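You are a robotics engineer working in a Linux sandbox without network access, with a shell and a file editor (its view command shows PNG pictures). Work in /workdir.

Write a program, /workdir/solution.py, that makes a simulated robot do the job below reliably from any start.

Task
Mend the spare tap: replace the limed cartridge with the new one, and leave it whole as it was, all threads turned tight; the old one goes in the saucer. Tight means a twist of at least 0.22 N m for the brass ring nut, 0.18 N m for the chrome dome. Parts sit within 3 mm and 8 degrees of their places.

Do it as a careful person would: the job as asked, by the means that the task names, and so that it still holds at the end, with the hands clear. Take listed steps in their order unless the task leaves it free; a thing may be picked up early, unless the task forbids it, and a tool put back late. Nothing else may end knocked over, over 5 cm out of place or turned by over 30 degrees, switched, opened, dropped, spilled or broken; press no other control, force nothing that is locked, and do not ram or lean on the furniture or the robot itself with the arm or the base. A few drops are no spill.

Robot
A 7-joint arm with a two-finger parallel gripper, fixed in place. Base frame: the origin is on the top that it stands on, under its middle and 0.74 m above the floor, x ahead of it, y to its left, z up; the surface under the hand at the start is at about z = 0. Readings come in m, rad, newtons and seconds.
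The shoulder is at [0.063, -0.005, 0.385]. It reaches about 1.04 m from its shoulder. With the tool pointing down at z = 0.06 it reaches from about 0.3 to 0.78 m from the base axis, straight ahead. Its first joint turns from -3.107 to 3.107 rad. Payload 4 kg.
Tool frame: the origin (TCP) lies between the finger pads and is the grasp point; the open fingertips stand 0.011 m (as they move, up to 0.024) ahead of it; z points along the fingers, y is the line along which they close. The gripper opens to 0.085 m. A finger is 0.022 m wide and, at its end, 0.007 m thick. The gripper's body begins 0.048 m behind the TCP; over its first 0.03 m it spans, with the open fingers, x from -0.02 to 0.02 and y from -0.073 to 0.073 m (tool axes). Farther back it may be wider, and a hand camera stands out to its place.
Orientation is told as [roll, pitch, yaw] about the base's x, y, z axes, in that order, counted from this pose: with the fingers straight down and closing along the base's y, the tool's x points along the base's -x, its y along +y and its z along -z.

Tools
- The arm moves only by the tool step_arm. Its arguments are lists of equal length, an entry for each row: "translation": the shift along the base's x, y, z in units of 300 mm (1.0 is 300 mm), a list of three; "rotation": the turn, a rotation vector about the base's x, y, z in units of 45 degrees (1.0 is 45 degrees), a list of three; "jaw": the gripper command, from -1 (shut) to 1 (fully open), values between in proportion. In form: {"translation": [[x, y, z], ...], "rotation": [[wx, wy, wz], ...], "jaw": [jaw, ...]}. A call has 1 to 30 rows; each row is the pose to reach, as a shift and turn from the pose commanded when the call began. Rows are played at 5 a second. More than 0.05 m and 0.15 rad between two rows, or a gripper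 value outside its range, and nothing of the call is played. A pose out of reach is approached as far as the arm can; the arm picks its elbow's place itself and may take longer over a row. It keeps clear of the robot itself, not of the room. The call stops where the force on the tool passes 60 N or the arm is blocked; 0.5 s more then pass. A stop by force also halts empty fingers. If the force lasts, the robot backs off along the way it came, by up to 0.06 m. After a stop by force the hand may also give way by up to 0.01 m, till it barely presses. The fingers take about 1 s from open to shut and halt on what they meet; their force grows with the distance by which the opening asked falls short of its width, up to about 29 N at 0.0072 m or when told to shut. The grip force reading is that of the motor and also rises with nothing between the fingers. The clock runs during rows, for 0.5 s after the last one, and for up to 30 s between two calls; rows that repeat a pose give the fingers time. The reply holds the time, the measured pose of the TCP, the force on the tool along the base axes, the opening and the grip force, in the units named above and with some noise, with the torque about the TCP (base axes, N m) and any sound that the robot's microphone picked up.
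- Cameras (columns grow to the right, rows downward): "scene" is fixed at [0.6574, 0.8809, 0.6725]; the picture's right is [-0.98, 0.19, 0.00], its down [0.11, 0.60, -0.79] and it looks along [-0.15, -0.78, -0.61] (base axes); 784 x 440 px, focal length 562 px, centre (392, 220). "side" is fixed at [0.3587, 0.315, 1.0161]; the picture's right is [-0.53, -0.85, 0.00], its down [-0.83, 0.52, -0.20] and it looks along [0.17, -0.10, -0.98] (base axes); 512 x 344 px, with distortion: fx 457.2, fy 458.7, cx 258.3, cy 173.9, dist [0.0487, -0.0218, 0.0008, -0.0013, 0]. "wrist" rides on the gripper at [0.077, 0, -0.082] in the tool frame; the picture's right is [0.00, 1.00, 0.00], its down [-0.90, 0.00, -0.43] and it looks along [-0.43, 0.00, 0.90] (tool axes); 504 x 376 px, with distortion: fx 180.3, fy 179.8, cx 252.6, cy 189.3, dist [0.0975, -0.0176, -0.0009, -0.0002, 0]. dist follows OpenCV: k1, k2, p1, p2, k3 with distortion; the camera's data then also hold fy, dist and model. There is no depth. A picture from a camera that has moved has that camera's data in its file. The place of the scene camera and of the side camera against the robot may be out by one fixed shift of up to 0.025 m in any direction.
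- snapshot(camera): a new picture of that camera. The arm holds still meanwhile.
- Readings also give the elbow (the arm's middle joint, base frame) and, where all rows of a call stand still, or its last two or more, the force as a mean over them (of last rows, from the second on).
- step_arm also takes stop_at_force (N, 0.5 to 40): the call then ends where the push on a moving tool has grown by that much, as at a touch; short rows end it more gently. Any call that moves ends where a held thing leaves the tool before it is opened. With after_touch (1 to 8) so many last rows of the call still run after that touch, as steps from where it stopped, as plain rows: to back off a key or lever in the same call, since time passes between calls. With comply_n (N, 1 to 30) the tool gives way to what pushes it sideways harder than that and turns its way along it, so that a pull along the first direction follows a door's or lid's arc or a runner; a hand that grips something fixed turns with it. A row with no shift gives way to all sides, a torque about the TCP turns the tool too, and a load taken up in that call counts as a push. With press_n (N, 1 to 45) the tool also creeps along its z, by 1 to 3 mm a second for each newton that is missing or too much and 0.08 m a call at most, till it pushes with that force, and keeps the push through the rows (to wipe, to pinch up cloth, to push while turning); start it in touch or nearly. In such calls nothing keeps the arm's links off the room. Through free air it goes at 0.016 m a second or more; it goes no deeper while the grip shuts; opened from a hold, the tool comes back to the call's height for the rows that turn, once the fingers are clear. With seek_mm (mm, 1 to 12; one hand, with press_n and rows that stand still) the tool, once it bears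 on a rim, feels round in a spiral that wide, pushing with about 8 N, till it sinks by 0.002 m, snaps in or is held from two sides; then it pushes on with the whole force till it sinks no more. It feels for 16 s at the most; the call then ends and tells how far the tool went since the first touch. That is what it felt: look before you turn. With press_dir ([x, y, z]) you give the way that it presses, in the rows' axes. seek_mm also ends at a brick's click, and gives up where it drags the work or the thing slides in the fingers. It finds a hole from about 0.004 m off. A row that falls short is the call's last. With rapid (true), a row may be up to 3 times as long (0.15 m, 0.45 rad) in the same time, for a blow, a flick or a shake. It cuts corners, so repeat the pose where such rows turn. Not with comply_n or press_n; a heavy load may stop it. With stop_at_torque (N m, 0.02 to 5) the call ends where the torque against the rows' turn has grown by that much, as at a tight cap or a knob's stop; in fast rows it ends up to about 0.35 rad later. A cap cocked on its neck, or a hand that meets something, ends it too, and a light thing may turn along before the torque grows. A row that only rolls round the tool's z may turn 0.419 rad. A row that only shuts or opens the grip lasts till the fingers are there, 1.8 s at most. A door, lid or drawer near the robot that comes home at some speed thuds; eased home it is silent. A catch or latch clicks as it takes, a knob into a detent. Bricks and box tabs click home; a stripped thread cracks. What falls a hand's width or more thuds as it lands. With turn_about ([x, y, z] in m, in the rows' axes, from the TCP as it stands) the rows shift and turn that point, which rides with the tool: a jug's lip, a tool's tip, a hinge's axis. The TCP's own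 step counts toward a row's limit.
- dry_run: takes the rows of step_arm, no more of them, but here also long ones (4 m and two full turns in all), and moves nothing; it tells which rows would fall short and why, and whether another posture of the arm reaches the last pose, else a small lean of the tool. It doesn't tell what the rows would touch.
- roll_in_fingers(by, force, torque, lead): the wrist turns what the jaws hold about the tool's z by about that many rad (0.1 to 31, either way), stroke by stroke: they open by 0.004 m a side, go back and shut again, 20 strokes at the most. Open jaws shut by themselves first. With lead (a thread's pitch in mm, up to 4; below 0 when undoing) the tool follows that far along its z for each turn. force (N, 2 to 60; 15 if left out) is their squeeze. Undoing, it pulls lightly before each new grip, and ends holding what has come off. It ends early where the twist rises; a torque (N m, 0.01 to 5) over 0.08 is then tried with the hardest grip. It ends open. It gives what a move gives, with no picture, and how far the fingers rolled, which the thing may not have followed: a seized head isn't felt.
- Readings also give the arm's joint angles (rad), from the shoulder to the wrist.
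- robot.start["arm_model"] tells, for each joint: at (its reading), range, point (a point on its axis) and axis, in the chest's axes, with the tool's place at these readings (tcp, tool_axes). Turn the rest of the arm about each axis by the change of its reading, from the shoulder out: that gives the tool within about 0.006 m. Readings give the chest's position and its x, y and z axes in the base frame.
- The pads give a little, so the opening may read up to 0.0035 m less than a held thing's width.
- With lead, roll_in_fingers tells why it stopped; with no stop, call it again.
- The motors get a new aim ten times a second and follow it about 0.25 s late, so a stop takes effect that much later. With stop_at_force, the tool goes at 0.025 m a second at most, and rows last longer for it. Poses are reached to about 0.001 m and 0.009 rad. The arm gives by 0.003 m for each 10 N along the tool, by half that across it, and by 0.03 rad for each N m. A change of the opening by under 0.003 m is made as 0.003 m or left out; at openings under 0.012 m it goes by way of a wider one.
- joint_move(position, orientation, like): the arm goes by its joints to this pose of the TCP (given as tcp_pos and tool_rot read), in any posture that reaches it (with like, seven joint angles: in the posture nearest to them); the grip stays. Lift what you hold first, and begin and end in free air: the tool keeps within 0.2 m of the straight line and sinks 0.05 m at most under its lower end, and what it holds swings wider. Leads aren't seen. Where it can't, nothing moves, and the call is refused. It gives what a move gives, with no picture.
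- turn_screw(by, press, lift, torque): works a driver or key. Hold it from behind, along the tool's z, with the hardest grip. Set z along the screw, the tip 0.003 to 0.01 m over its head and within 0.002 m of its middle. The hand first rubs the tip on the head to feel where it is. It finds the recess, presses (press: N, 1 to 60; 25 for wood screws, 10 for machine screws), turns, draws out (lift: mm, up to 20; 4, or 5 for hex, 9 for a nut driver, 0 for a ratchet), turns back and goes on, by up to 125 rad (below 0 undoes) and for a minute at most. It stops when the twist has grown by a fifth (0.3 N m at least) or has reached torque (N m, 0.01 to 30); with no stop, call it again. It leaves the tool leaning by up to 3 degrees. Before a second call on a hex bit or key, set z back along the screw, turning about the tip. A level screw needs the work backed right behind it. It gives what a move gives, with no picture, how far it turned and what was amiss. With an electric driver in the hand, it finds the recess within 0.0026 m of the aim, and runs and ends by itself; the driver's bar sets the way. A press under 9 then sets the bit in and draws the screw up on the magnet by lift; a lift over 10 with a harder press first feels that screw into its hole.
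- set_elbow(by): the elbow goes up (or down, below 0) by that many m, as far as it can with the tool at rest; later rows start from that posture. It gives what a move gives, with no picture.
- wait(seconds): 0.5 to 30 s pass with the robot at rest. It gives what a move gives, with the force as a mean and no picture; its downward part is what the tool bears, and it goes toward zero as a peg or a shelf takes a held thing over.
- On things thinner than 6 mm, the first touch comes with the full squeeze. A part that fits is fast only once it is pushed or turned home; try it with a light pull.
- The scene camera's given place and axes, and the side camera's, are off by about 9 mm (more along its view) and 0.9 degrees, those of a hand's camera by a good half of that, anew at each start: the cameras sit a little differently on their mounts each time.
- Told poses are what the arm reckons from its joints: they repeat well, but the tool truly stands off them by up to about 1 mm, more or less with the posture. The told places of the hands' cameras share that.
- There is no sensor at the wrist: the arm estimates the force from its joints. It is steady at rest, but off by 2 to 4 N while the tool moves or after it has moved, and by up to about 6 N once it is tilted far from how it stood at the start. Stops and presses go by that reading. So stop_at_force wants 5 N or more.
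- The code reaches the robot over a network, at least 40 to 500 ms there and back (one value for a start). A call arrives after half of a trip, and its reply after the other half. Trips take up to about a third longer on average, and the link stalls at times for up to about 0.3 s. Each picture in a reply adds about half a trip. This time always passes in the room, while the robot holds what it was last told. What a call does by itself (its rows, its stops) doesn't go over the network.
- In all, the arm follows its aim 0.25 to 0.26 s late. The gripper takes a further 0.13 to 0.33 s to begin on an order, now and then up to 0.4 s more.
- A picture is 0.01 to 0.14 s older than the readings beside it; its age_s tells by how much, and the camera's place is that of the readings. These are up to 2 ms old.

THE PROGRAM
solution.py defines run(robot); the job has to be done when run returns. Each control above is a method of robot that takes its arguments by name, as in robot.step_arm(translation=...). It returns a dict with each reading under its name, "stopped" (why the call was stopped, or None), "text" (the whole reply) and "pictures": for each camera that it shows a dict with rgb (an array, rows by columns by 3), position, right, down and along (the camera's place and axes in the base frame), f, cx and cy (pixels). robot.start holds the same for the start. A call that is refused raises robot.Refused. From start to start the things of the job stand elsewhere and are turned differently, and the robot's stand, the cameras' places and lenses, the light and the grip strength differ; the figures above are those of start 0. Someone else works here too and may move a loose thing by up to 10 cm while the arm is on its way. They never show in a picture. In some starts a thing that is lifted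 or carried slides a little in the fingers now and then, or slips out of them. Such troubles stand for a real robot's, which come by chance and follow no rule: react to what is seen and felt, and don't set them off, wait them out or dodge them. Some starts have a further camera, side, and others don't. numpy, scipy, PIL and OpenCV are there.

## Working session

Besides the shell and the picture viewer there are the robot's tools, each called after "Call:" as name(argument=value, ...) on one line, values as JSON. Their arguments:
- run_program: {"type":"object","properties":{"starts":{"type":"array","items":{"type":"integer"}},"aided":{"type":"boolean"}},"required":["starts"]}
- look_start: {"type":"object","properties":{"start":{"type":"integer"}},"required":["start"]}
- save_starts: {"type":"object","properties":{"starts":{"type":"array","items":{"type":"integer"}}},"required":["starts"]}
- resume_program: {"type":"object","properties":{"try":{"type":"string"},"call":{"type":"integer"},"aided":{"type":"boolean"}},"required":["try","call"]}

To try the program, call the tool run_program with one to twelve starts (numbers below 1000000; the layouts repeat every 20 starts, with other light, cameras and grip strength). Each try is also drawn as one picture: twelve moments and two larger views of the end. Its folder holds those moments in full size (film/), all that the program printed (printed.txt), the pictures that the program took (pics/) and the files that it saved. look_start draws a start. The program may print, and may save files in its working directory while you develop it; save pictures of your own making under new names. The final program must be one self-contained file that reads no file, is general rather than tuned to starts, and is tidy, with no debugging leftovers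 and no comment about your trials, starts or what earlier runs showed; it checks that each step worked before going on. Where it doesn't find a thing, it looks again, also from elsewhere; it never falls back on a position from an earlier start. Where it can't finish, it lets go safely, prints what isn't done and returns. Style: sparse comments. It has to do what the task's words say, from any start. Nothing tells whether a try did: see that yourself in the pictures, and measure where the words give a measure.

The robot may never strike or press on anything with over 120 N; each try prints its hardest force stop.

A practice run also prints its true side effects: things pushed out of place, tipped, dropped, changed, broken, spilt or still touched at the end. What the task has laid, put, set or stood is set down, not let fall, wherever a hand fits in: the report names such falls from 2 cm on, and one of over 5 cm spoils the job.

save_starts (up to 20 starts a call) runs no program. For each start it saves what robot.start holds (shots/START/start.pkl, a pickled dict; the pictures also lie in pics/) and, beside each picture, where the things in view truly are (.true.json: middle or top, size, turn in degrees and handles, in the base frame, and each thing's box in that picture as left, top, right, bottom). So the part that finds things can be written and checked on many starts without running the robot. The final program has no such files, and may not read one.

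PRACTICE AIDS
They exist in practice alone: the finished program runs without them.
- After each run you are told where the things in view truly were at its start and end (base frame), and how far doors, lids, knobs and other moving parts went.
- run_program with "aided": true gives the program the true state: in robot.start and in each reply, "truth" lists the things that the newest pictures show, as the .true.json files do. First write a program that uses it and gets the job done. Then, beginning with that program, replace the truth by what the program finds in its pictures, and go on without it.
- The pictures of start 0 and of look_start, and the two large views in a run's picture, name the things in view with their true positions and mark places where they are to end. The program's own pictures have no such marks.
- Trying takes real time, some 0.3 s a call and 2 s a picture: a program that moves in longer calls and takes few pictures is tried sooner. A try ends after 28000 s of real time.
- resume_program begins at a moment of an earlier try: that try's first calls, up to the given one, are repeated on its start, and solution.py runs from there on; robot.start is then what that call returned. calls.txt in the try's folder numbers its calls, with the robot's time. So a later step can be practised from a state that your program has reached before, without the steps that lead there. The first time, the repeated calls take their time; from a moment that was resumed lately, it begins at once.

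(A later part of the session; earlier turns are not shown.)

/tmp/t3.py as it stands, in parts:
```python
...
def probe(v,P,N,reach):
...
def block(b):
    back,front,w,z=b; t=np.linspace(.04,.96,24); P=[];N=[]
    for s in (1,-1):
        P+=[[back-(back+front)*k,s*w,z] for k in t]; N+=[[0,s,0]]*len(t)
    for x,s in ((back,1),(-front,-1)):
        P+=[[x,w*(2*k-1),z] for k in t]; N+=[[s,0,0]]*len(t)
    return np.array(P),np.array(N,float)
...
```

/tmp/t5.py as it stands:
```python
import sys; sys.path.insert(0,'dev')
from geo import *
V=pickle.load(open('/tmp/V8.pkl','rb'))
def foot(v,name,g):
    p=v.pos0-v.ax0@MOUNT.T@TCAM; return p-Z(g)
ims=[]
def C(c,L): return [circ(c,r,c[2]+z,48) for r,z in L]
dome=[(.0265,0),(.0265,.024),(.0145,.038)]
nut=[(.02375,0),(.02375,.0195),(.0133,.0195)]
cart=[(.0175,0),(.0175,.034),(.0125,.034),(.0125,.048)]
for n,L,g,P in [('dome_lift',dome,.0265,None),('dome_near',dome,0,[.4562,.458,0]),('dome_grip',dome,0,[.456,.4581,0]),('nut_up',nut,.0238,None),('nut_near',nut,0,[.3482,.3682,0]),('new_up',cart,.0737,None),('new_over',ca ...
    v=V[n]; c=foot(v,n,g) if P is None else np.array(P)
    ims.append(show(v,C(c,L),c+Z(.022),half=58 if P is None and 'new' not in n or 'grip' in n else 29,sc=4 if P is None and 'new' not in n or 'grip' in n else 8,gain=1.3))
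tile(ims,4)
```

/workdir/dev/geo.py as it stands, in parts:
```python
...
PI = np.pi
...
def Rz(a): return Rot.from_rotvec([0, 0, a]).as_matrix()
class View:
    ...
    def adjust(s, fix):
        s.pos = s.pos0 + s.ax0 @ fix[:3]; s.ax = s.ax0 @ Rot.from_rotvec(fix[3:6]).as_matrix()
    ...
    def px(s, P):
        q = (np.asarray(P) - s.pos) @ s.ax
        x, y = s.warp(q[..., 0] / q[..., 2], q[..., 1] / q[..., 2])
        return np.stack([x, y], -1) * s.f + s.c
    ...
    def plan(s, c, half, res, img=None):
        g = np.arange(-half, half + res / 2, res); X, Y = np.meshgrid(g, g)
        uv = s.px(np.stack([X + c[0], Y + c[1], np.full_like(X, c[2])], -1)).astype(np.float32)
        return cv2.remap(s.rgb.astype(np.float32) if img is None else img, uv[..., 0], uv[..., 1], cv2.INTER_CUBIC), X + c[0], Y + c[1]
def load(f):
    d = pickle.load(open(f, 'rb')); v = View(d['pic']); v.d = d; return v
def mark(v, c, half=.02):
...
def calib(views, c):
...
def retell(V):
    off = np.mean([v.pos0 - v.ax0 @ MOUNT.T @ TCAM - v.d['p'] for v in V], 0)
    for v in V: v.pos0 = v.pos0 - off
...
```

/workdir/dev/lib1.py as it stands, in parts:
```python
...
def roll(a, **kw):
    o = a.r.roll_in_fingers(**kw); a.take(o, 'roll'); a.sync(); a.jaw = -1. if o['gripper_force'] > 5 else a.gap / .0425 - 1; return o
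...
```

View /tmp/a.png

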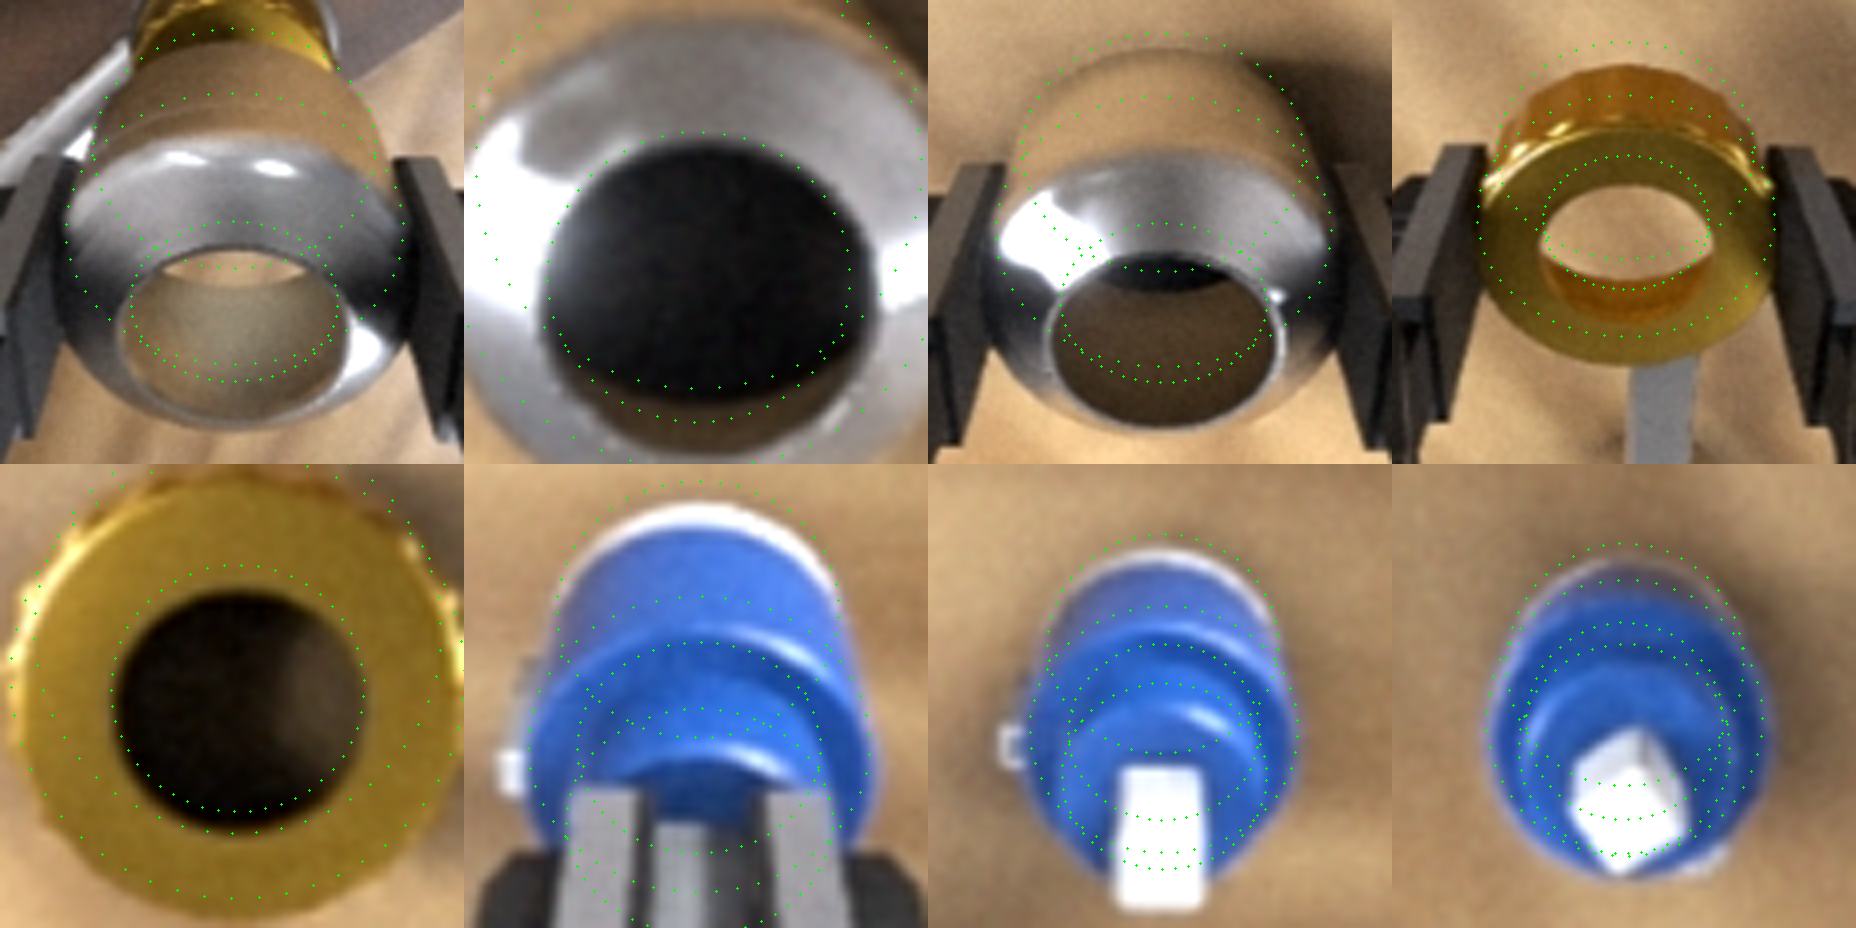

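```bash
cd /workdir; cat > /tmp/t6.py <<'EOF'
import sys,json; sys.path.insert(0,'dev')
from geo import *
exec(open('/tmp/t3.py').read().split('for st in')[0])
def ring(v,c,r,reach,pol):
    a=np.linspace(0,2*PI,40,endpoint=False); N=np.stack([np.cos(a),np.sin(a),0*a],1); P=c+r*N
    return probe(v,P,N*pol,reach)
F=sorted(glob.glob('runs/008_start8/*.pkl')); D={f.split('/')[-1][3:-4]:load(f) for f in F}; retell(list(D.values()))
V=[D[k] for k in ['v1','k0','k1','k2','k3','k4','k5']]
c=np.array([.4897,.2907,.183]); y=np.radians(-171)
x,r,sd=calib(V[1:7],c)
for v in V: v.adjust(x[:6])
uv=[v.px(mark(v,x[6:9])[1].mean(0)) for v in V[1:]]
NV=[D[k] for k in ['nut_far','nut_near','nut_over']]
DV=[D[k] for k in ['dome_far','dome_near']]
p=np.r_[x,y,.075,.115,.065,.048,.3482,.3682,.013]
def W(p):
    P,N=block(p[10:14]); return P@Rz(p[9]).T+[p[6],p[7],0],N@Rz(p[9]).T
a=np.linspace(0,2*PI,40,endpoint=False); CN=np.stack([np.cos(a),np.sin(a),0*a],1)
for reach in (5,3,2,2):
    P,N=W(p); obs=[]
    for v in V:
        v.adjust(p[:6]); q,n,ok=probe(v,P,N,reach); ok&=((v.pos-P)*N).sum(1)<0; obs.append((q,n,ok))
    o2=[]
    for v in NV: v.adjust(p[:6]); o2.append(ring(v,np.r_[p[14:16],.0195],p[16],reach,1))
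    def res(p):
        P,N=W(p); r=[]
        for v,(q,n,ok) in zip(V,obs):
            v.adjust(p[:6]); r.extend(((v.px(P)-q)*n).sum(1)[ok]/.3)
        for v,(q,n,ok) in zip(NV,o2):
            v.adjust(p[:6]); r.extend(((v.px(np.r_[p[14:16],.0195]+p[16]*CN)-q)*n).sum(1)[ok]/.15)
        for v,u in zip(V[1:],uv): r.extend((v.px(p[6:9])-u)/.1)
        return np.array(r)
    s=least_squares(res,p,x_scale=.001,loss='soft_l1',f_scale=1.); p=s.x
    print(p*1000, np.median(abs(res(p))), res(p)[-12:]*.1)
for v in D.values(): v.adjust(p[:6])
pickle.dump(D,open('/tmp/V8.pkl','wb'))
EOF
python3 /tmp/t6.py; python3 /tmp/t5.py
```

```text
[    0.1602     2.3123     1.0659    -4.575     -8.8792    -4.5601   489.7903   289.8641   181.2447 -2994.6855    74.6407   114.9831    63.927     46.9665   348.0462   367.5782    12.6372] 0.5495950466251484 [ 0.1317  0.4887  0.2302  0.0821 -1.7508  0.0081 -1.2806  0.0848 -0.0209 -1.3524 -0.2065 -1.4233]
[    0.16       2.2972     1.0728    -4.6186    -8.8191    -4.6589   489.7891   289.8762   181.2364 -2994.7417    74.6516   114.951     63.9059    46.9324   348.0609   367.5697    12.646 ] 0.5240583255278718 [ 0.1154  0.4858  0.2031  0.0827 -1.75    0.0082 -1.2732  0.081  -0.0242 -1.334  -0.2189 -1.4022]
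[    0.1627     2.2739     1.0304    -4.7215    -8.79      -4.7625   489.7852   289.8581   181.2178 -2994.6989    74.6869   115.0161    63.9337    46.7917   348.0704   367.5665    12.6487] 0.5007582622527182 [ 0.1232  0.5046  0.2083  0.0884 -1.7845  0.0041 -1.2937  0.1062 -0.0195 -1.3345 -0.2232 -1.4304]
[    0.1618     2.2729     1.035     -4.7179    -8.7867    -4.7515   489.7851   289.8583   181.2142 -2994.7163    74.6866   115.0142    63.933     46.7877   348.072    367.5672    12.6485] 0.507325528707257 [ 0.1227  0.5045  0.2088  0.0885 -1.7835  0.0041 -1.2939  0.1055 -0.0198 -1.3346 -0.2223 -1.43  ]
```

View /tmp/a.png

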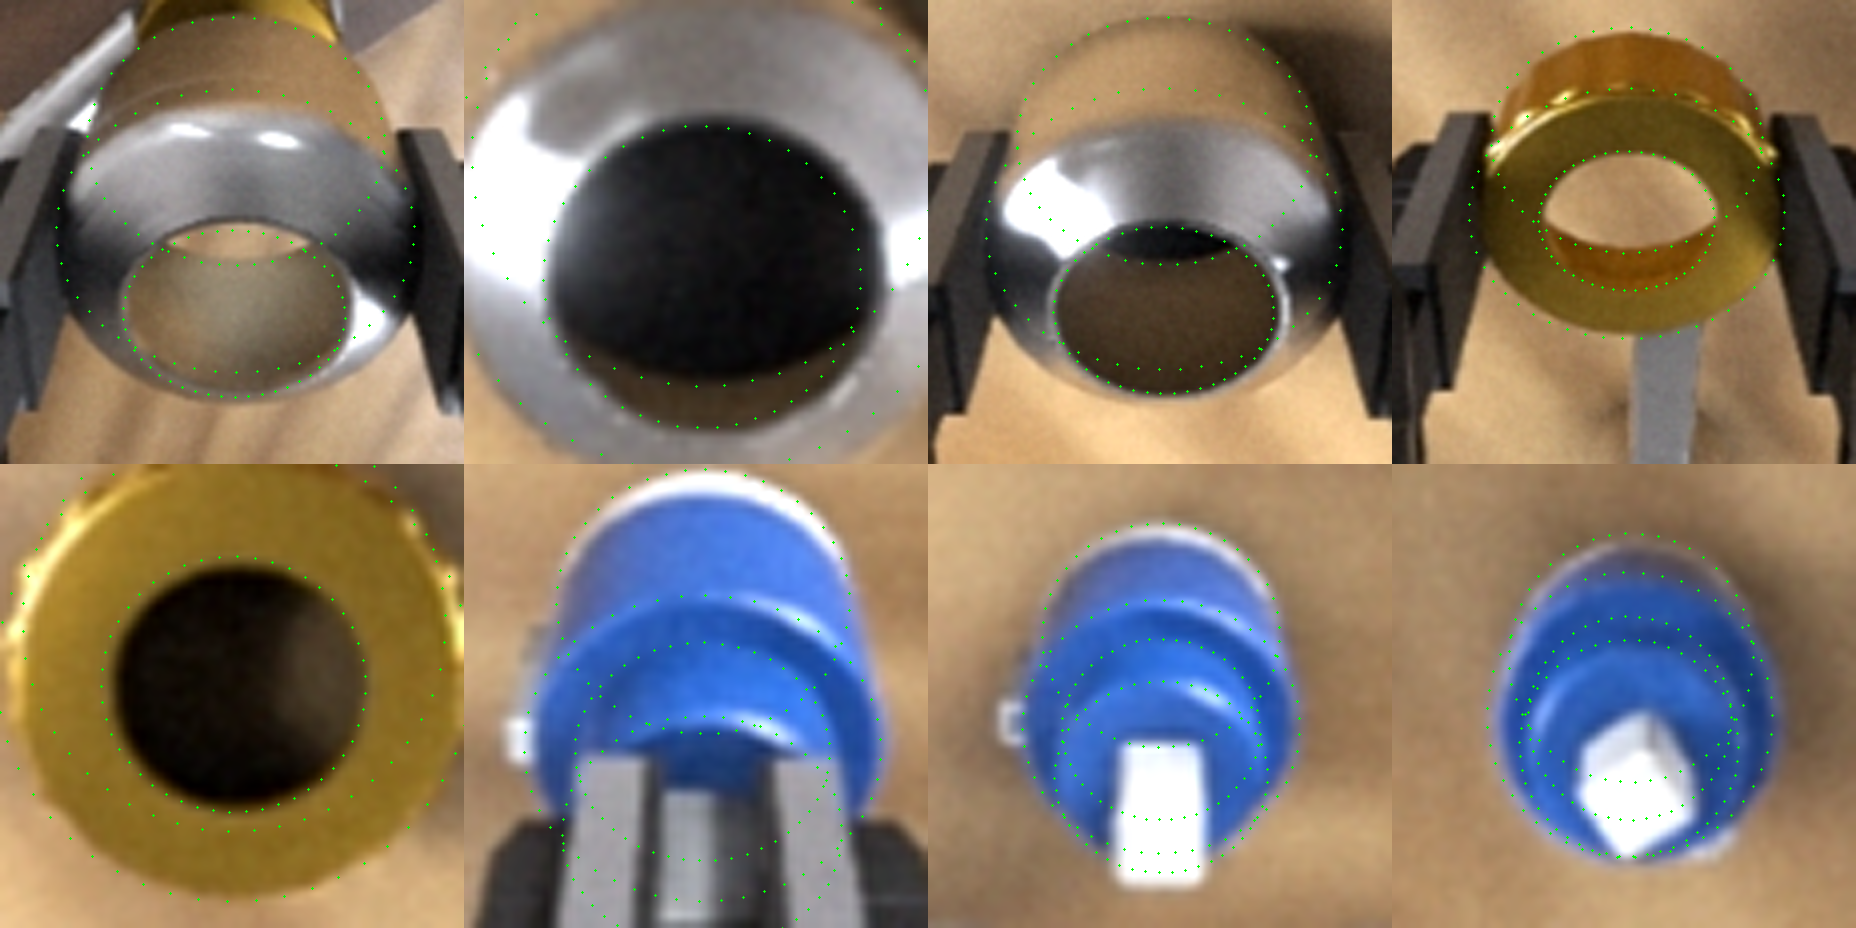

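```bash
mkdir -p /workdir/dev/src; cd /workdir; cat > dev/src/a_geo.py <<'EOF'
"""Swap the cartridge of the spare tap: lever, dome and nut come off, and go back on tight."""
import itertools

import cv2
import numpy as np
from scipy.optimize import least_squares
from scipy.spatial.transform import Rotation

PI = np.pi
SHOULDER = np.array([.063, 0., .385])
CAMERA_IN_TOOL = np.array([.077, 0., -.082])
CAMERA_AXES = Rotation.from_matrix([[0, -.903, -.43], [1, 0, 0], [0, -.43, .903]]).as_matrix()
READING_AXES = np.diag([-1., 1., -1.])
POINTING_DOWN = np.diag([1., -1., -1.])


def up(z):
    return np.array([0., 0., z])


def way(angle):
    return np.stack([np.cos(angle), np.sin(angle), 0. * angle], -1)


def flat(p, z=0.):
    return np.array([p[0], p[1], z])


def wrap(angle):
    return (angle + PI) % (2 * PI) - PI


def norm(v):
    return np.linalg.norm(v, axis=-1)


def bearing(v):
    return np.arctan2(v[..., 1], v[..., 0])


def azimuth(p):
    return bearing(p - SHOULDER)


def turned(rotvec):
    return Rotation.from_rotvec(rotvec).as_matrix()


def yawed(angle):
    return turned(up(angle))


def attitude(heading, lean=0.):
    """Tool axes with the camera towards heading and the fingers leaning that way."""
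    return yawed(heading) @ turned([0., -lean, 0.]) @ POINTING_DOWN


def lattice(*axes):
    return np.stack(np.meshgrid(*axes, indexing='ij'), -1).reshape(-1, len(axes))


def steps(half, step):
    n = int(round(half / step))
    return np.arange(-n, n + 1) * step


class Pose:
    """Place of a thing's foot and its axes; x points the way of the spout when it is built in."""

    def __init__(self, p, axes=0.):
        self.p = np.array(p, float)
        self.axes = yawed(axes) if np.ndim(axes) == 0 else axes

    def __call__(self, points):
        return np.asarray(points) @ self.axes.T + self.p

    def local(self, points):
        return (np.asarray(points) - self.p) @ self.axes

    @property
    def yaw(self):
        return bearing(self.axes[:, 0])

    @property
    def tilt(self):
        return np.arccos(np.clip(self.axes[2, 2], -1, 1))


EOF
cat > dev/src/b_shape.py <<'EOF'
class Lathe:
    """A turned solid, from its section in (radius, height) mm, listed anticlockwise."""

    def __init__(self, section):
        section = np.array(section) / 1000
        ahead = np.roll(section, -1, 0) - section
        normals = np.stack([ahead[:, 1], -ahead[:, 0]], 1) / norm(ahead)[:, None]
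        angles = np.arange(48) * PI / 24

        def spin(pair, offset=0.):
            return pair[0] * way(angles + offset) + up(pair[1])

        rows = []
        for i, corner in enumerate(section):
            if corner[0] > 0 and normals[i] @ normals[i - 1] < .6:
                rows.append((spin(corner), way(angles + PI / 2), spin(normals[i - 1]), spin(normals[i]), 1))
            elif corner[0] > 0:
                rows.append((spin(corner), way(angles + PI / 2), spin(normals[i - 1]), spin(normals[i]), 0))
            count = int(np.ceil(norm(ahead[i]) / .003)) if normals[i, 0] > .3 else 0
            for k in range(count):
                rows.append((spin(corner + ahead[i] * (k + .5) / count), spin(ahead[i] / norm(ahead[i])),
                             spin(normals[i], -PI / 48), spin(normals[i], PI / 48), 0))
        self.edges = [np.concatenate([np.broadcast_to(row[k], (48, 3)) for row in rows]) for k in range(5)]
        mask = cv2.fillPoly(np.zeros((900, 400), np.uint8), [np.round(section * 4000).astype(np.int32)], 1)
        self.mask = cv2.erode(mask, np.ones((5, 5), np.uint8)) > 0

    def holds(self, points):
        row = np.clip(points[..., 2] * 4000, 0, 899).astype(int)
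        column = np.clip(norm(points[..., :2]) * 4000, 0, 399).astype(int)
        return self.mask[row, column] & (points[..., 2] > .0005)


class Bar:
    """A box, from its middle and half sizes in mm; its x end is raised by the angle rise."""

    def __init__(self, middle, half, rise=0., pitch=.003):
        self.pose = Pose(np.array(middle) / 1000, turned([0., -rise, 0.]))
        self.half = np.array(half) / 1000
        rows = []
        for i, a, b in itertools.product(range(3), (-1, 1), (-1, 1)):
            along, first, second = (self.pose.axes[:, (i + k) % 3] for k in range(3))
            middle = self.pose.p + a * first * self.half[(i + 1) % 3] + b * second * self.half[(i + 2) % 3]
            count = max(1, int(2 * self.half[i] / pitch))
            for k in range(count):
                point = middle + along * self.half[i] * ((2 * k + 1) / count - 1)
                rows.append((point, along, a * first, b * second, np.ones(3)))
        self.edges = list(np.array(rows).transpose(1, 0, 2))

    def holds(self, points):
        return (abs(self.pose.local(points)) < self.half - .0005).all(-1)


class Shape:
    def __init__(self, *solids):
        self.solids = solids
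        self.points, self.tangents, self.left, self.right, sharp = (
            np.concatenate([solid.edges[k] for solid in solids]) for k in range(5))
        self.sharp = sharp[:, 0] > 0
        self.middle = up((self.points[:, 2].min() + self.points[:, 2].max()) / 2)

    def outline(self, eye):
        """Points and directions of the edges that show from the place eye (in the shape's frame)."""
        sight = eye - self.points
        sight /= norm(sight)[:, None]
        left, right = (sight * self.left).sum(1) > 0, (sight * self.right).sum(1) > 0
        shown = np.flatnonzero((left != right) | (self.sharp & left))
        path = self.points[shown, None] + sight[shown, None] * np.arange(0, .06, .001)[:, None]
        shown = shown[~np.any([solid.holds(path).any(1) for solid in self.solids], 0)]
        return self.points[shown], self.tangents[shown]


EOF
cat > dev/src/c_view.py <<'EOF'
class View:
    """One picture with its camera model."""

    def __init__(self, picture, shift=np.zeros(3), mount=np.zeros(6)):
        self.rgb = picture['rgb'].astype(np.float32)
        self.log = np.log(self.rgb + 12)
        self.told = Pose(np.array(picture['position']) - shift, Rotation.from_matrix(
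            np.array([picture['right'], picture['down'], picture['along']], float).T).as_matrix())
        self.focal = np.array([picture['f'], picture.get('fy') or picture['f']])
        self.centre = np.array([picture['cx'], picture['cy']]) - .5
        self.dist = np.zeros(5) if picture.get('dist') is None else np.array(picture['dist'])
        self.tensor = None
        self.remount(mount)

    def remount(self, mount):
        self.camera = Pose(self.told(mount[:3]), self.told.axes @ turned(mount[3:6]))

    def tool(self):
        axes = self.told.axes @ CAMERA_AXES.T
        return Pose(self.told.p - axes @ CAMERA_IN_TOOL, axes)

    def pixel(self, points):
        q = self.camera.local(points)
        depth = np.maximum(q[..., 2], 1e-6)
        x, y = q[..., 0] / depth, q[..., 1] / depth
        k1, k2, p1, p2, k3 = self.dist
        r = np.minimum(x * x + y * y, 3.5)
        gain = 1 + r * (k1 + r * (k2 + r * k3))
        bent = [x * gain + 2 * p1 * x * y + p2 * (r + 2 * x * x), y * gain + p1 * (r + 2 * y * y) + 2 * p2 * x * y]
        return np.clip(np.stack(bent, -1) * self.focal + self.centre, -9000, 9000)

    @staticmethod
    def sample(image, pixels, outside=0.):
        return cv2.remap(image, pixels.astype(np.float32), None, cv2.INTER_LINEAR, borderValue=(outside,) * 4)

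    def contrast(self, points, tangents):
        """How well the picture shows an edge at each point, running the way of its tangent."""
        if self.tensor is None:
            fine = cv2.GaussianBlur(cv2.resize(self.rgb, None, fx=2, fy=2, interpolation=cv2.INTER_CUBIC), (0, 0), 1.4)
            level = cv2.GaussianBlur(fine.mean(2), (0, 0), 12)[..., None] + 15
            gx, gy = (cv2.Sobel(fine, -1, *order, scale=.25) / level for order in ((1, 0), (0, 1)))
            self.tensor = np.stack([(gx * gx).mean(2), (gx * gy).mean(2), (gy * gy).mean(2)], -1)
        pixels = self.pixel(points)
        run = self.pixel(points + .001 * tangents) - pixels
        x, y = np.moveaxis(run / (norm(run)[..., None] + 1e-9), -1, 0)
        xx, xy, yy = np.moveaxis(self.sample(self.tensor, 2 * pixels + .5), -1, 0)
        along = np.clip(x * x * xx + 2 * x * y * xy + y * y * yy, 0, None)
        across = np.clip(xx + yy - along, 0, None)
        return np.log1p(np.clip(np.sqrt(across) - np.sqrt(along), 0, None) / .04)


EOF
cat > /tmp/lib.py <<'EOF'
import sys,glob,pickle,os,json
for f in sorted(glob.glob('/workdir/dev/src/*.py')): exec(open(f).read())
np.set_printoptions(precision=4, suppress=True, linewidth=200)
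def show(v, curves, centre, half=60, sc=6, gain=1.0, col=(0,255,0), txt=''):
    u = v.pixel(centre).round().astype(int); x0, y0 = np.clip(u - half,-190,560)
    im = cv2.copyMakeBorder(v.rgb, 300, 300, 300, 300, 0)[y0 + 300:y0 + 300 + 2 * half, x0 + 300:x0 + 300 + 2 * half]
    im = cv2.resize(np.clip(im * float(gain), 0, 255).astype(np.uint8), None, fx=sc, fy=sc, interpolation=cv2.INTER_CUBIC)[:, :, ::-1].copy()
    for cv in curves:
        for p in (v.pixel(cv) - [x0, y0] + .5) * sc - .5:
            cv2.circle(im, tuple(map(int, np.round(p))), 1, col, -1)
    if txt: cv2.putText(im,txt,(3,14),0,.45,(0,255,255),1)
    return im
def tile(ims, cols, out='/tmp/a.png'):
    h = max(i.shape[0] for i in ims); w = max(i.shape[1] for i in ims)
    M = np.zeros((h * ((len(ims) + cols - 1) // cols), w * cols, 3), np.uint8)
    for k, i in enumerate(ims): M[k // cols * h:k // cols * h + i.shape[0], k % cols * w:k % cols * w + i.shape[1]] = i
    cv2.imwrite(out, M)
def over(v,shape,pose): return pose(shape.outline(pose.local(v.camera.p))[0])
def oldrun(d,mount=np.zeros(6)):
    F=sorted(glob.glob(d+'/*.pkl')); D=[pickle.load(open(f,'rb')) for f in F]
    sh=np.mean([View(x['pic']).tool().p-x['p'] for x in D],0); out={}
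    for f,x in zip(F,D):
        v=View(x['pic'],sh,mount); v.d=x; out[f.split('/')[-1][3:-4]]=v
    return out
EOF
cp /tmp/lib.py dev/lib.py
cat > /tmp/t7.py <<'EOF'
exec(open('/workdir/dev/lib.py').read())
V=oldrun('runs/008_start8',np.array([0.16,2.27,1.03,-4.7,-8.8,-4.75])/1000)
y=np.radians(8.5)
LEV=Shape(Lathe([(0,0),(21,0),(21,23),(19,25),(0,25)]),Bar((55,0,24),(39,9,3),.13))
DOME=Shape(Lathe([(24.5,0),(26.5,0),(26.5,22),(25,28),(21.5,33),(15.2,38),(15.2,35),(24.5,25)]))
ims=[]
T=Pose([.49,.2906,.157],y)
for n in ['k1','k2','k4','k5']: ims.append(show(V[n],[over(V[n],LEV,T)],T([.03,0,.025]),half=93,sc=2.5,gain=1.2))
P=Pose([.2173,.3381,0],y)
for n in ['lever_near','lever_over']: ims.append(show(V[n],[over(V[n],LEV,P)],P([.035,0,.025]),half=58,sc=4,gain=1.2))
for n in ['lever_held','lever_up']:
    P=Pose(V[n].tool().p-up(.024),y); ims.append(show(V[n],[over(V[n],LEV,P)],P([.04,0,.025]),half=116,sc=2,gain=1.2))
P=Pose([.4562,.458,0],y)
for n in ['dome_near','dome_grip','nut_over0','tap_dome']: 
    if n=='tap_dome': P=Pose(V[n].tool().p-up(.027),y)
    ims.append(show(V[n],[over(V[n],DOME,P)],P([0,0,.02]),half=58 if n in('dome_grip','tap_dome') else 39,sc=4 if n in('dome_grip','tap_dome') else 6,gain=1.2))
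tile(ims,4)
EOF
python3 /tmp/t7.py
```

```text
(no output)
```

View /tmp/a.png

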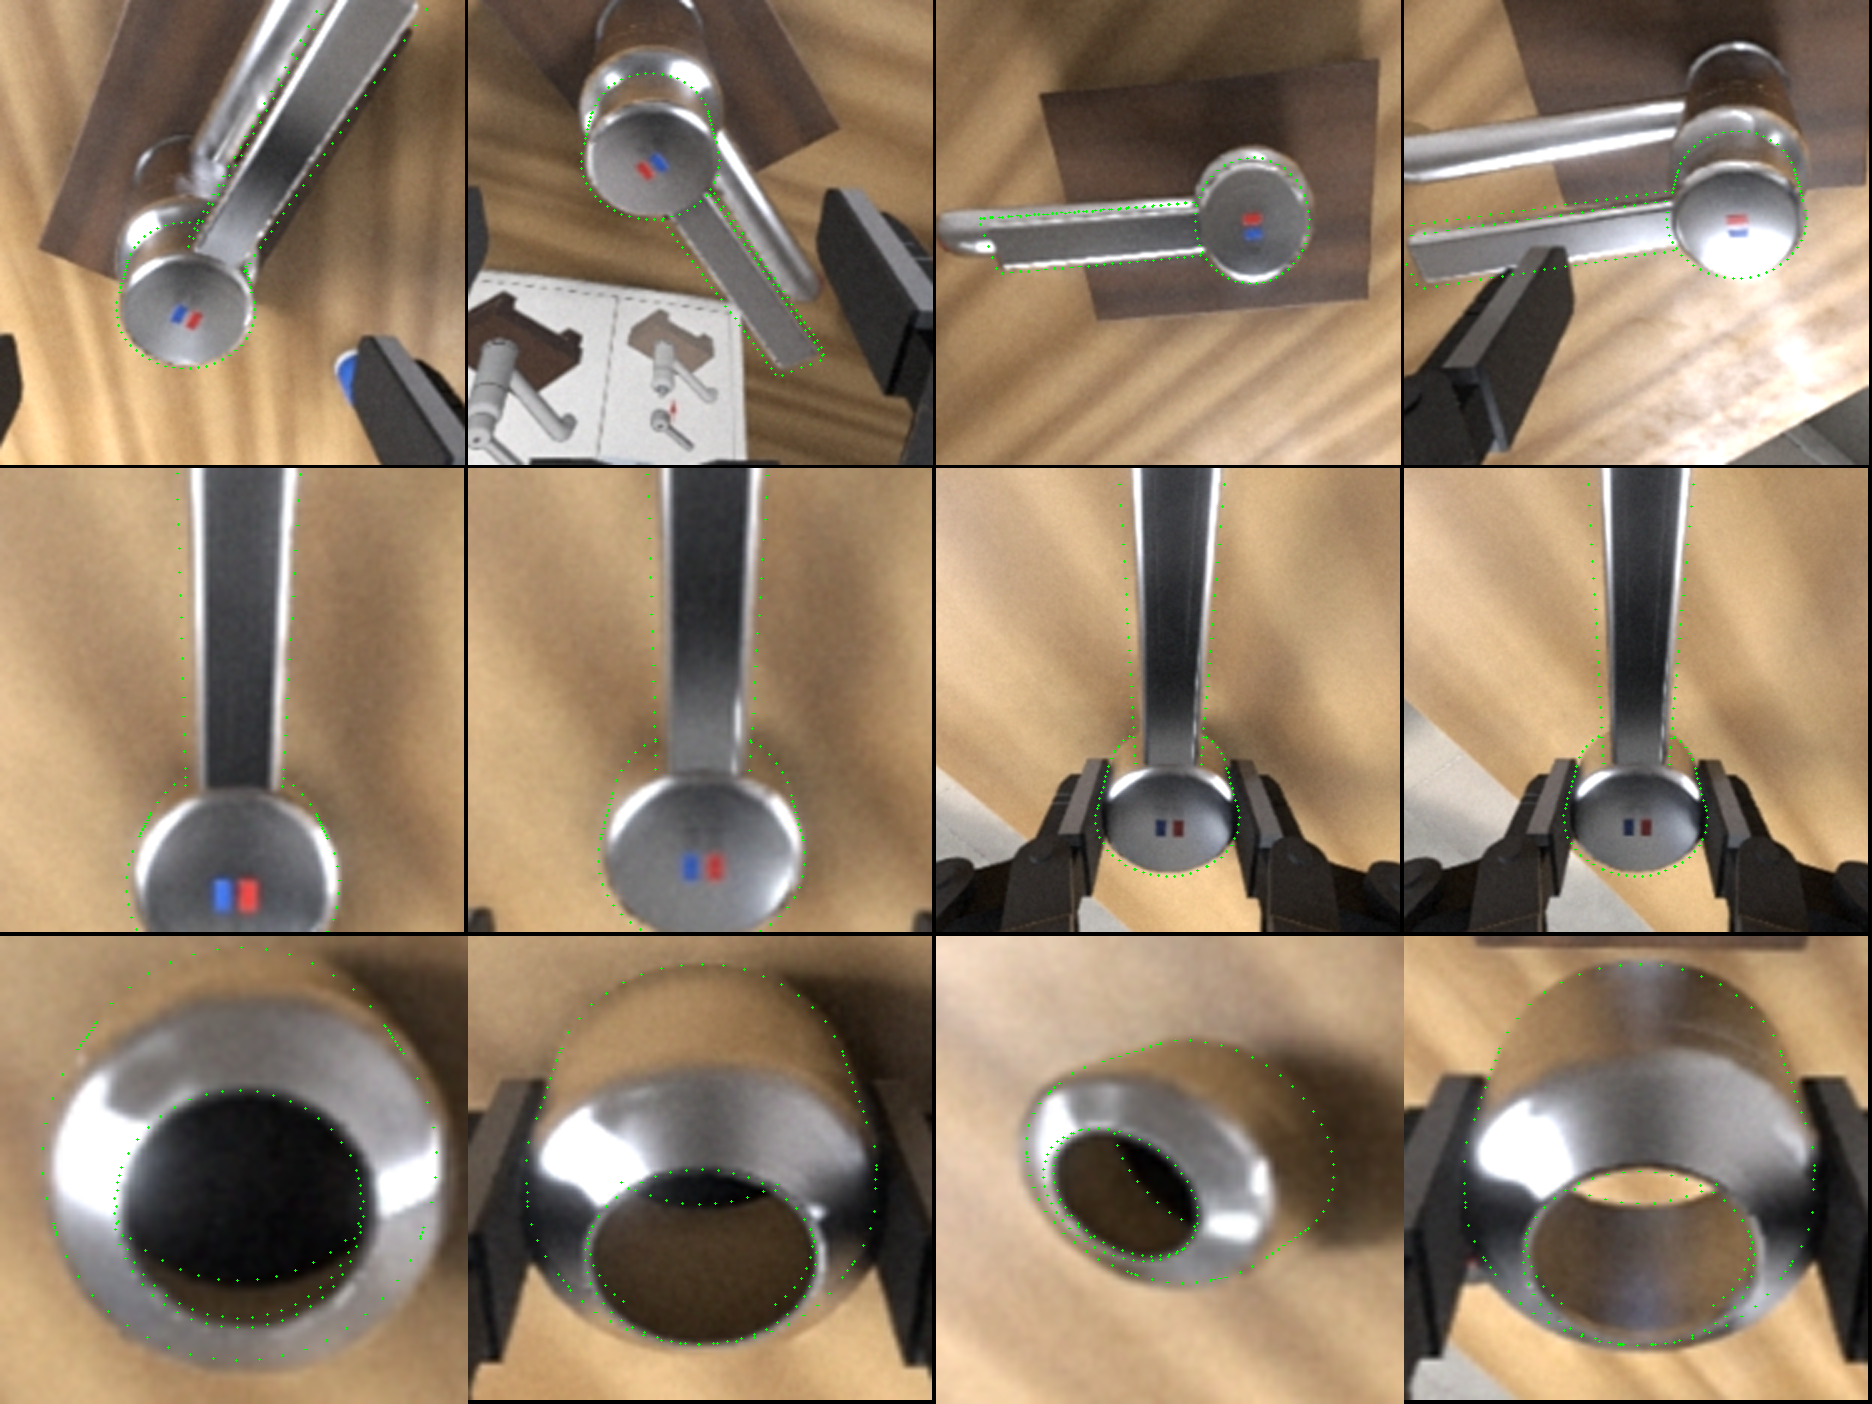

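```bash
cd /workdir; python3 - <<'EOF'
s=open('dev/src/c_view.py').read()
s=s.replace('''    def contrast(self''','''    def plan(self, middle, half, step):
        """Log colours on a level square about middle (rows along x), NaN where nothing shows."""
        offsets = steps(half, step)
        points = middle + lattice(offsets, offsets, [0.]).reshape(len(offsets), -1, 3)
        return self.sample(self.log, self.pixel(points), np.nan), points

    def contrast(self''')
s=s.replace('''        self.log = np.log(self.rgb + 12)
''','''        self.log = np.log(self.rgb + 12)
        if on_hand:
            self.log[HAND_ROW:] = np.nan
''').replace("def __init__(self, picture, shift=np.zeros(3), mount=np.zeros(6)):","def __init__(self, picture, shift=np.zeros(3), mount=np.zeros(6), on_hand=True):")
open('dev/src/c_view.py','w').write(s)
s=open('dev/src/a_geo.py').read()
s=s.replace("READING_AXES =","HAND_ROW = 222\nREADING_AXES =")
open('dev/src/a_geo.py','w').write(s)
EOF
cat > dev/src/d_find.py <<'EOF'
BOARD_BACK, BOARD_FRONT, BOARD_SIDE, BOARD_TOP = .075, .115, .065, .0475
MARK_HEIGHT = .025


def redness(log):
    return log[..., 0] - 2 * log[..., 1] + log[..., 2]


def blueness(log):
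    return log[..., 2] - log[..., 0]


def warmth(log):
    return log[..., 0] - log[..., 2]


def mean_over(field, kernel, least=.6):
    """Mean of a field under a sliding mask; NaN where too little of it was seen."""
    seen = np.isfinite(field)
    kernel = kernel.astype(np.float32) / kernel.sum()
    total, share = (cv2.filter2D(image.astype(np.float32), -1, kernel, borderType=cv2.BORDER_CONSTANT)
                    for image in (np.where(seen, field, 0), seen))
    return np.where(share > least, total / np.maximum(share, 1e-3), np.nan)


def mask_grid(half, step):
    return np.meshgrid(steps(half, step), steps(half, step), indexing='ij')


def peaks(score, points, spacing, count):
    score = np.nan_to_num(score, nan=-9.)
    found = []
    for _ in range(count):
        index = np.unravel_index(score.argmax(), score.shape)
        found.append((float(score[index]), points[index], index))
        score = np.where(norm(points - points[index]) < spacing, -9., score)
    return found


def spot_score(field, inner, outer, step):
    """How far a disc stands out from the ring round it, counted on its two weakest sides."""
    x, y = mask_grid(1.5 * outer, step)
    radius, sector = np.hypot(x, y), np.floor(np.arctan2(y, x) * 3 / PI) % 6
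    ring = [mean_over(field, (radius > outer) & (radius < 1.5 * outer) & (sector == k)) for k in range(6)]
    ring = np.sort(np.nan_to_num(ring, nan=9.), 0)
    return mean_over(field, radius <= inner) - ring[4]


def in_reach(points):
    return abs(norm((points - SHOULDER)[..., :2]) - .58) < .42


def find_saucer(view, middle, half):
    log, points = view.plan(flat(middle, .014), half, .005)
    score = spot_score(redness(log), .05, .068, .005)
    return peaks(np.where(in_reach(points), score, np.nan), points, .1, 1)[0][:2]


def find_blue(view, middle, half, count=1):
    log, points = view.plan(flat(middle, .025), half, .004)
    blue = blueness(log)
    score = spot_score(blue, .012, .04, .004)
    score = np.minimum(score, 2 * mean_over(blue, np.hypot(*mask_grid(.012, .004)) <= .012))
    return [found[:2] for found in peaks(np.where(in_reach(points), score, np.nan), points, .05, count)]


def find_board(view, middle, half, count=1):
    """Dark oblongs of the board's size on wood, as (score, pose of the tap), best first."""
    step = .005
    log, points = view.plan(flat(middle, BOARD_TOP), half, step)
    light, warm = log[..., 0] * .5 + log[..., 1] * .5, warmth(log)
    long = (BOARD_BACK + BOARD_FRONT) / 2
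    x, y = mask_grid(.14, step)
    yaws, scores = np.arange(24) * PI / 24, []
    for yaw in yaws:
        u, v = x * np.cos(yaw) + y * np.sin(yaw), y * np.cos(yaw) - x * np.sin(yaw)
        sides = []
        for beyond, span in ((u - long, abs(v) < BOARD_SIDE), (-u - long, abs(v) < BOARD_SIDE),
                             (v - BOARD_SIDE, abs(u) < long), (-v - BOARD_SIDE, abs(u) < long)):
            outside, inside = span & (abs(beyond - .011) < .009), span & (abs(beyond + .011) < .009)
            sides.append(np.minimum(mean_over(light, outside) - mean_over(light, inside), .5)
                         + np.minimum(mean_over(warm, outside) - mean_over(warm, inside), .4))
        scores.append(np.min(sides, 0) / 2 + np.mean(sides, 0) / 2)
    scores = np.nan_to_num(scores, nan=-9.)
    found = []
    for score, centre, index in peaks(np.where(in_reach(points), scores.max(0), np.nan), points, .08, count):
        yaw = yaws[scores[:, index[0], index[1]].argmax()]
        ends = [centre + up(.06) + np.outer(np.linspace(.1, .16, 13) - .02, way(yaw + turn)) for turn in (0, PI)]
        grey = [np.nanmean(warmth(view.sample(view.log, view.pixel(end)[None], np.nan))) for end in ends]
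        yaw += PI * (grey[1] < grey[0])
        found.append((score, Pose(flat(centre) - (BOARD_FRONT - long) * way(yaw), yaw)))
    return found


EOF
cat > /tmp/t8.py <<'EOF'
exec(open('/workdir/dev/lib.py').read())
import time,warnings; warnings.simplefilter('ignore')
for f in sorted(glob.glob('runs/008_start*/00_v1.pkl')+glob.glob('runs/007_start*/02_v1.pkl')):
    d=pickle.load(open(f,'rb')); v=View(d['pic']); T=d['truth']; t0=time.time()
    y=np.radians(T['spare tap body']['yaw']); c=np.array(T['chrome dome']['centre'])
    B=find_board(v,v.camera.p,.5,2); S=find_saucer(v,v.camera.p,.6); N=find_blue(v,v.camera.p,.6,3)
    print(f[5:16],'board %.2f (%.2f) err %.3f yaw %4.0f'%(B[0][0],B[1][0],norm((B[0][1].p-c)[:2]),np.degrees(wrap(B[0][1].yaw-y-PI))),
      '| saucer %.2f err %.3f'%(S[0],norm((S[1]-T['scrap']['top'])[:2])),'| blue',' '.join('%.2f/%.3f'%(s,norm((p-T['new cartridge']['centre'])[:2])) for s,p in N),'%.1fs'%(time.time()-t0))
for s in range(20):
    d=pickle.load(open('shots/%d/start.pkl'%s,'rb')); T={}
    for f in glob.glob('shots/%d/pics/*.true.json'%s):
        j=json.load(open(f)); j=j if isinstance(j,list) else j.get('things',j)
        for t in j: T[t['name']]=t
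    out=''
    for k in ('scene','side'):
        if k not in d['pictures']: continue
        v=View(d['pictures'][k],on_hand=False); S=find_saucer(v,SHOULDER,1.); N=find_blue(v,SHOULDER,1.,2)
        out+=' || %s saucer %.2f/%.3f'%(k,S[0],norm((S[1]-T['scrap']['top'])[:2]) if 'scrap' in T else -1)+' blue '+' '.join('%.2f/%.3f'%(s,norm((p-T['new cartridge']['centre'])[:2]) if 'new cartridge' in T else -1) for s,p in N)
    print(s,out)
EOF
python3 /tmp/t8.py
```

```text
007_start1/ board 0.29 (0.16) err 0.010 yaw    1 | saucer 0.81 err 0.005 | blue 0.31/0.404 0.03/0.485 0.01/0.285 1.6s
007_start11 board 0.44 (0.19) err 0.002 yaw    3 | saucer 0.72 err 0.007 | blue 0.53/0.479 0.31/0.423 0.04/0.351 1.6s
007_start12 board 0.25 (0.21) err 0.012 yaw   -1 | saucer 0.60 err 0.001 | blue 0.05/0.534 -0.30/0.318 -0.31/0.230 1.5s
007_start13 board 0.36 (0.20) err 0.011 yaw   -2 | saucer 0.60 err 0.012 | blue 0.58/0.558 0.32/0.516 0.01/0.301 1.6s
007_start16 board 0.36 (0.20) err 0.004 yaw    1 | saucer 0.72 err 0.009 | blue 0.57/0.507 0.35/0.456 0.07/0.353 1.5s
007_start18 board 0.31 (0.22) err 0.001 yaw    1 | saucer 0.66 err 0.001 | blue 0.55/0.499 0.40/0.436 -0.05/0.551 1.6s
007_start19 board 0.28 (0.19) err 0.019 yaw  -14 | saucer 0.07 err 0.510 | blue 1.39/0.016 0.56/0.499 0.34/0.456 1.6s
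007_start5/ board 0.37 (0.16) err 0.005 yaw    1 | saucer 0.63 err 0.005 | blue 0.04/0.273 -0.04/0.815 -0.05/0.620 1.5s
008_start0/ board 0.35 (0.21) err 0.004 yaw    1 | saucer 0.65 err 0.011 | blue 0.50/0.475 0.30/0.414 -0.04/0.226 1.5s
008_start10 board 0.34 (0.22) err 0.010 yaw   -3 | saucer 0.75 err 0.007 | blue 0.51/0.516 0.28/0.478 0.10/0.362 1.6s
008_start11 board 0.46 (0.21) err 0.002 yaw    3 | saucer 0.73 err 0.006 | blue 0.52/0.465 0.29/0.413 0.04/0.346 1.6s
008_start12 board 0.24 (0.21) err 0.012 yaw   -1 | saucer 0.61 err 0.001 | blue -0.02/0.516 -0.10/0.561 -0.38/0.312 1.6s
008_start13 board 0.39 (0.19) err 0.010 yaw   -2 | saucer 0.58 err 0.011 | blue 0.55/0.540 0.25/0.503 -0.01/0.460 1.6s
008_start2/ board 0.33 (0.17) err 0.006 yaw    2 | saucer 0.65 err 0.007 | blue 0.41/0.465 0.20/0.411 0.01/0.489 1.6s
008_start3/ board 0.38 (0.21) err 0.003 yaw   -1 | saucer 0.66 err 0.004 | blue 0.49/0.463 0.29/0.403 0.20/0.201 1.6s
008_start4/ board 0.41 (0.18) err 0.005 yaw    3 | saucer 0.79 err 0.006 | blue 0.45/0.487 0.21/0.446 0.03/0.568 1.6s
008_start6/ board 0.33 (0.20) err 0.006 yaw   -4 | saucer 0.65 err 0.007 | blue 0.46/0.477 0.22/0.435 0.04/0.355 1.6s
008_start7/ board 0.38 (0.22) err 0.002 yaw    2 | saucer 0.63 err 0.005 | blue 0.49/0.439 0.27/0.373 -0.12/0.450 1.6s
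008_start8/ board 0.41 (0.19) err 0.008 yaw   -2 | saucer 0.81 err 0.008 | blue 0.52/0.544 0.36/0.483 0.13/0.370 1.6s
008_start9/ board 0.38 (0.22) err 0.008 yaw   -0 | saucer 0.59 err 0.008 | blue 0.08/0.496 0.02/0.637 0.02/0.742 1.6s
0  || scene saucer 0.61/0.040 blue 1.42/0.038 0.48/0.781 || side saucer 0.67/0.006 blue 1.42/0.002 0.07/0.387
1  || scene saucer 0.79/0.039 blue 1.33/0.034 0.45/0.830 || side saucer 0.82/0.011 blue 1.41/0.013 0.13/0.373
2  || scene saucer 0.63/0.006 blue 1.18/0.014 0.54/0.769 || side saucer 0.62/0.014 blue 1.22/0.009 0.25/0.338
3  || scene saucer 0.50/0.052 blue 1.54/0.022 0.51/0.692 || side saucer 0.67/0.012 blue 1.28/0.005 0.09/0.286
4  || scene saucer 0.72/0.030 blue 1.23/0.023 0.42/0.651 || side saucer 0.81/0.019 blue 1.35/0.007 0.08/0.257
5  || scene saucer 0.62/0.014 blue 0.71/0.016 0.38/0.610 || side saucer 0.64/0.011 blue 1.01/0.016 0.38/0.369
6  || scene saucer 0.63/0.018 blue 1.16/0.030 0.49/0.709 || side saucer 0.64/0.011 blue 1.13/0.010 0.34/0.484
7  || scene saucer 0.63/0.013 blue 1.42/0.035 0.39/0.545 || side saucer 0.46/0.009 blue 1.18/0.020 0.01/0.950
8  || scene saucer 0.74/0.030 blue 0.46/0.752 0.34/0.624 || side saucer 0.82/0.010 blue 1.45/0.014 0.12/0.120
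9  || scene saucer 0.60/0.017 blue 1.21/0.011 0.43/0.657 || side saucer 0.62/0.011 blue 1.40/0.014 0.18/0.361
10  || scene saucer 0.78/0.013 blue 1.39/0.008 0.53/0.582 || side saucer 0.82/0.011 blue 1.38/0.010 0.22/0.448
11  || scene saucer 0.73/0.021 blue 0.98/0.016 0.50/0.776 || side saucer 0.77/0.016 blue 1.21/0.023 0.32/0.457
12  || scene saucer 0.56/0.011 blue 1.72/0.025 0.48/0.644 || side saucer 0.57/0.008 blue 1.35/0.016 0.22/0.376
13  || scene saucer 0.56/0.009 blue 1.02/0.013 0.46/0.530 || side saucer 0.56/0.020 blue 1.14/0.027 0.21/0.404
14  || scene saucer 0.58/0.008 blue 1.57/0.009 0.39/0.623 || side saucer 0.59/0.018 blue 1.34/0.014 0.10/0.529
15  || scene saucer 0.58/0.017 blue 1.19/0.030 0.47/0.622 || side saucer 0.63/0.007 blue 1.22/0.007 0.09/0.357
16  || scene saucer 0.68/0.027 blue 0.97/0.033 0.42/0.580 || side saucer 0.71/0.008 blue 1.14/0.011 0.26/0.401
17  || scene saucer 0.65/0.017 blue 1.34/0.025 0.46/0.530 || side saucer 0.74/0.003 blue 1.28/0.001 0.30/0.474
18  || scene saucer 0.62/0.013 blue 0.39/0.601 0.16/0.510 || side saucer 0.61/0.012 blue 1.06/0.004 0.18/0.316
19  || scene saucer 0.59/0.022 blue 1.59/0.010 0.50/0.656 || side saucer 0.62/0.017 blue 1.32/0.018 0.27/0.322
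```

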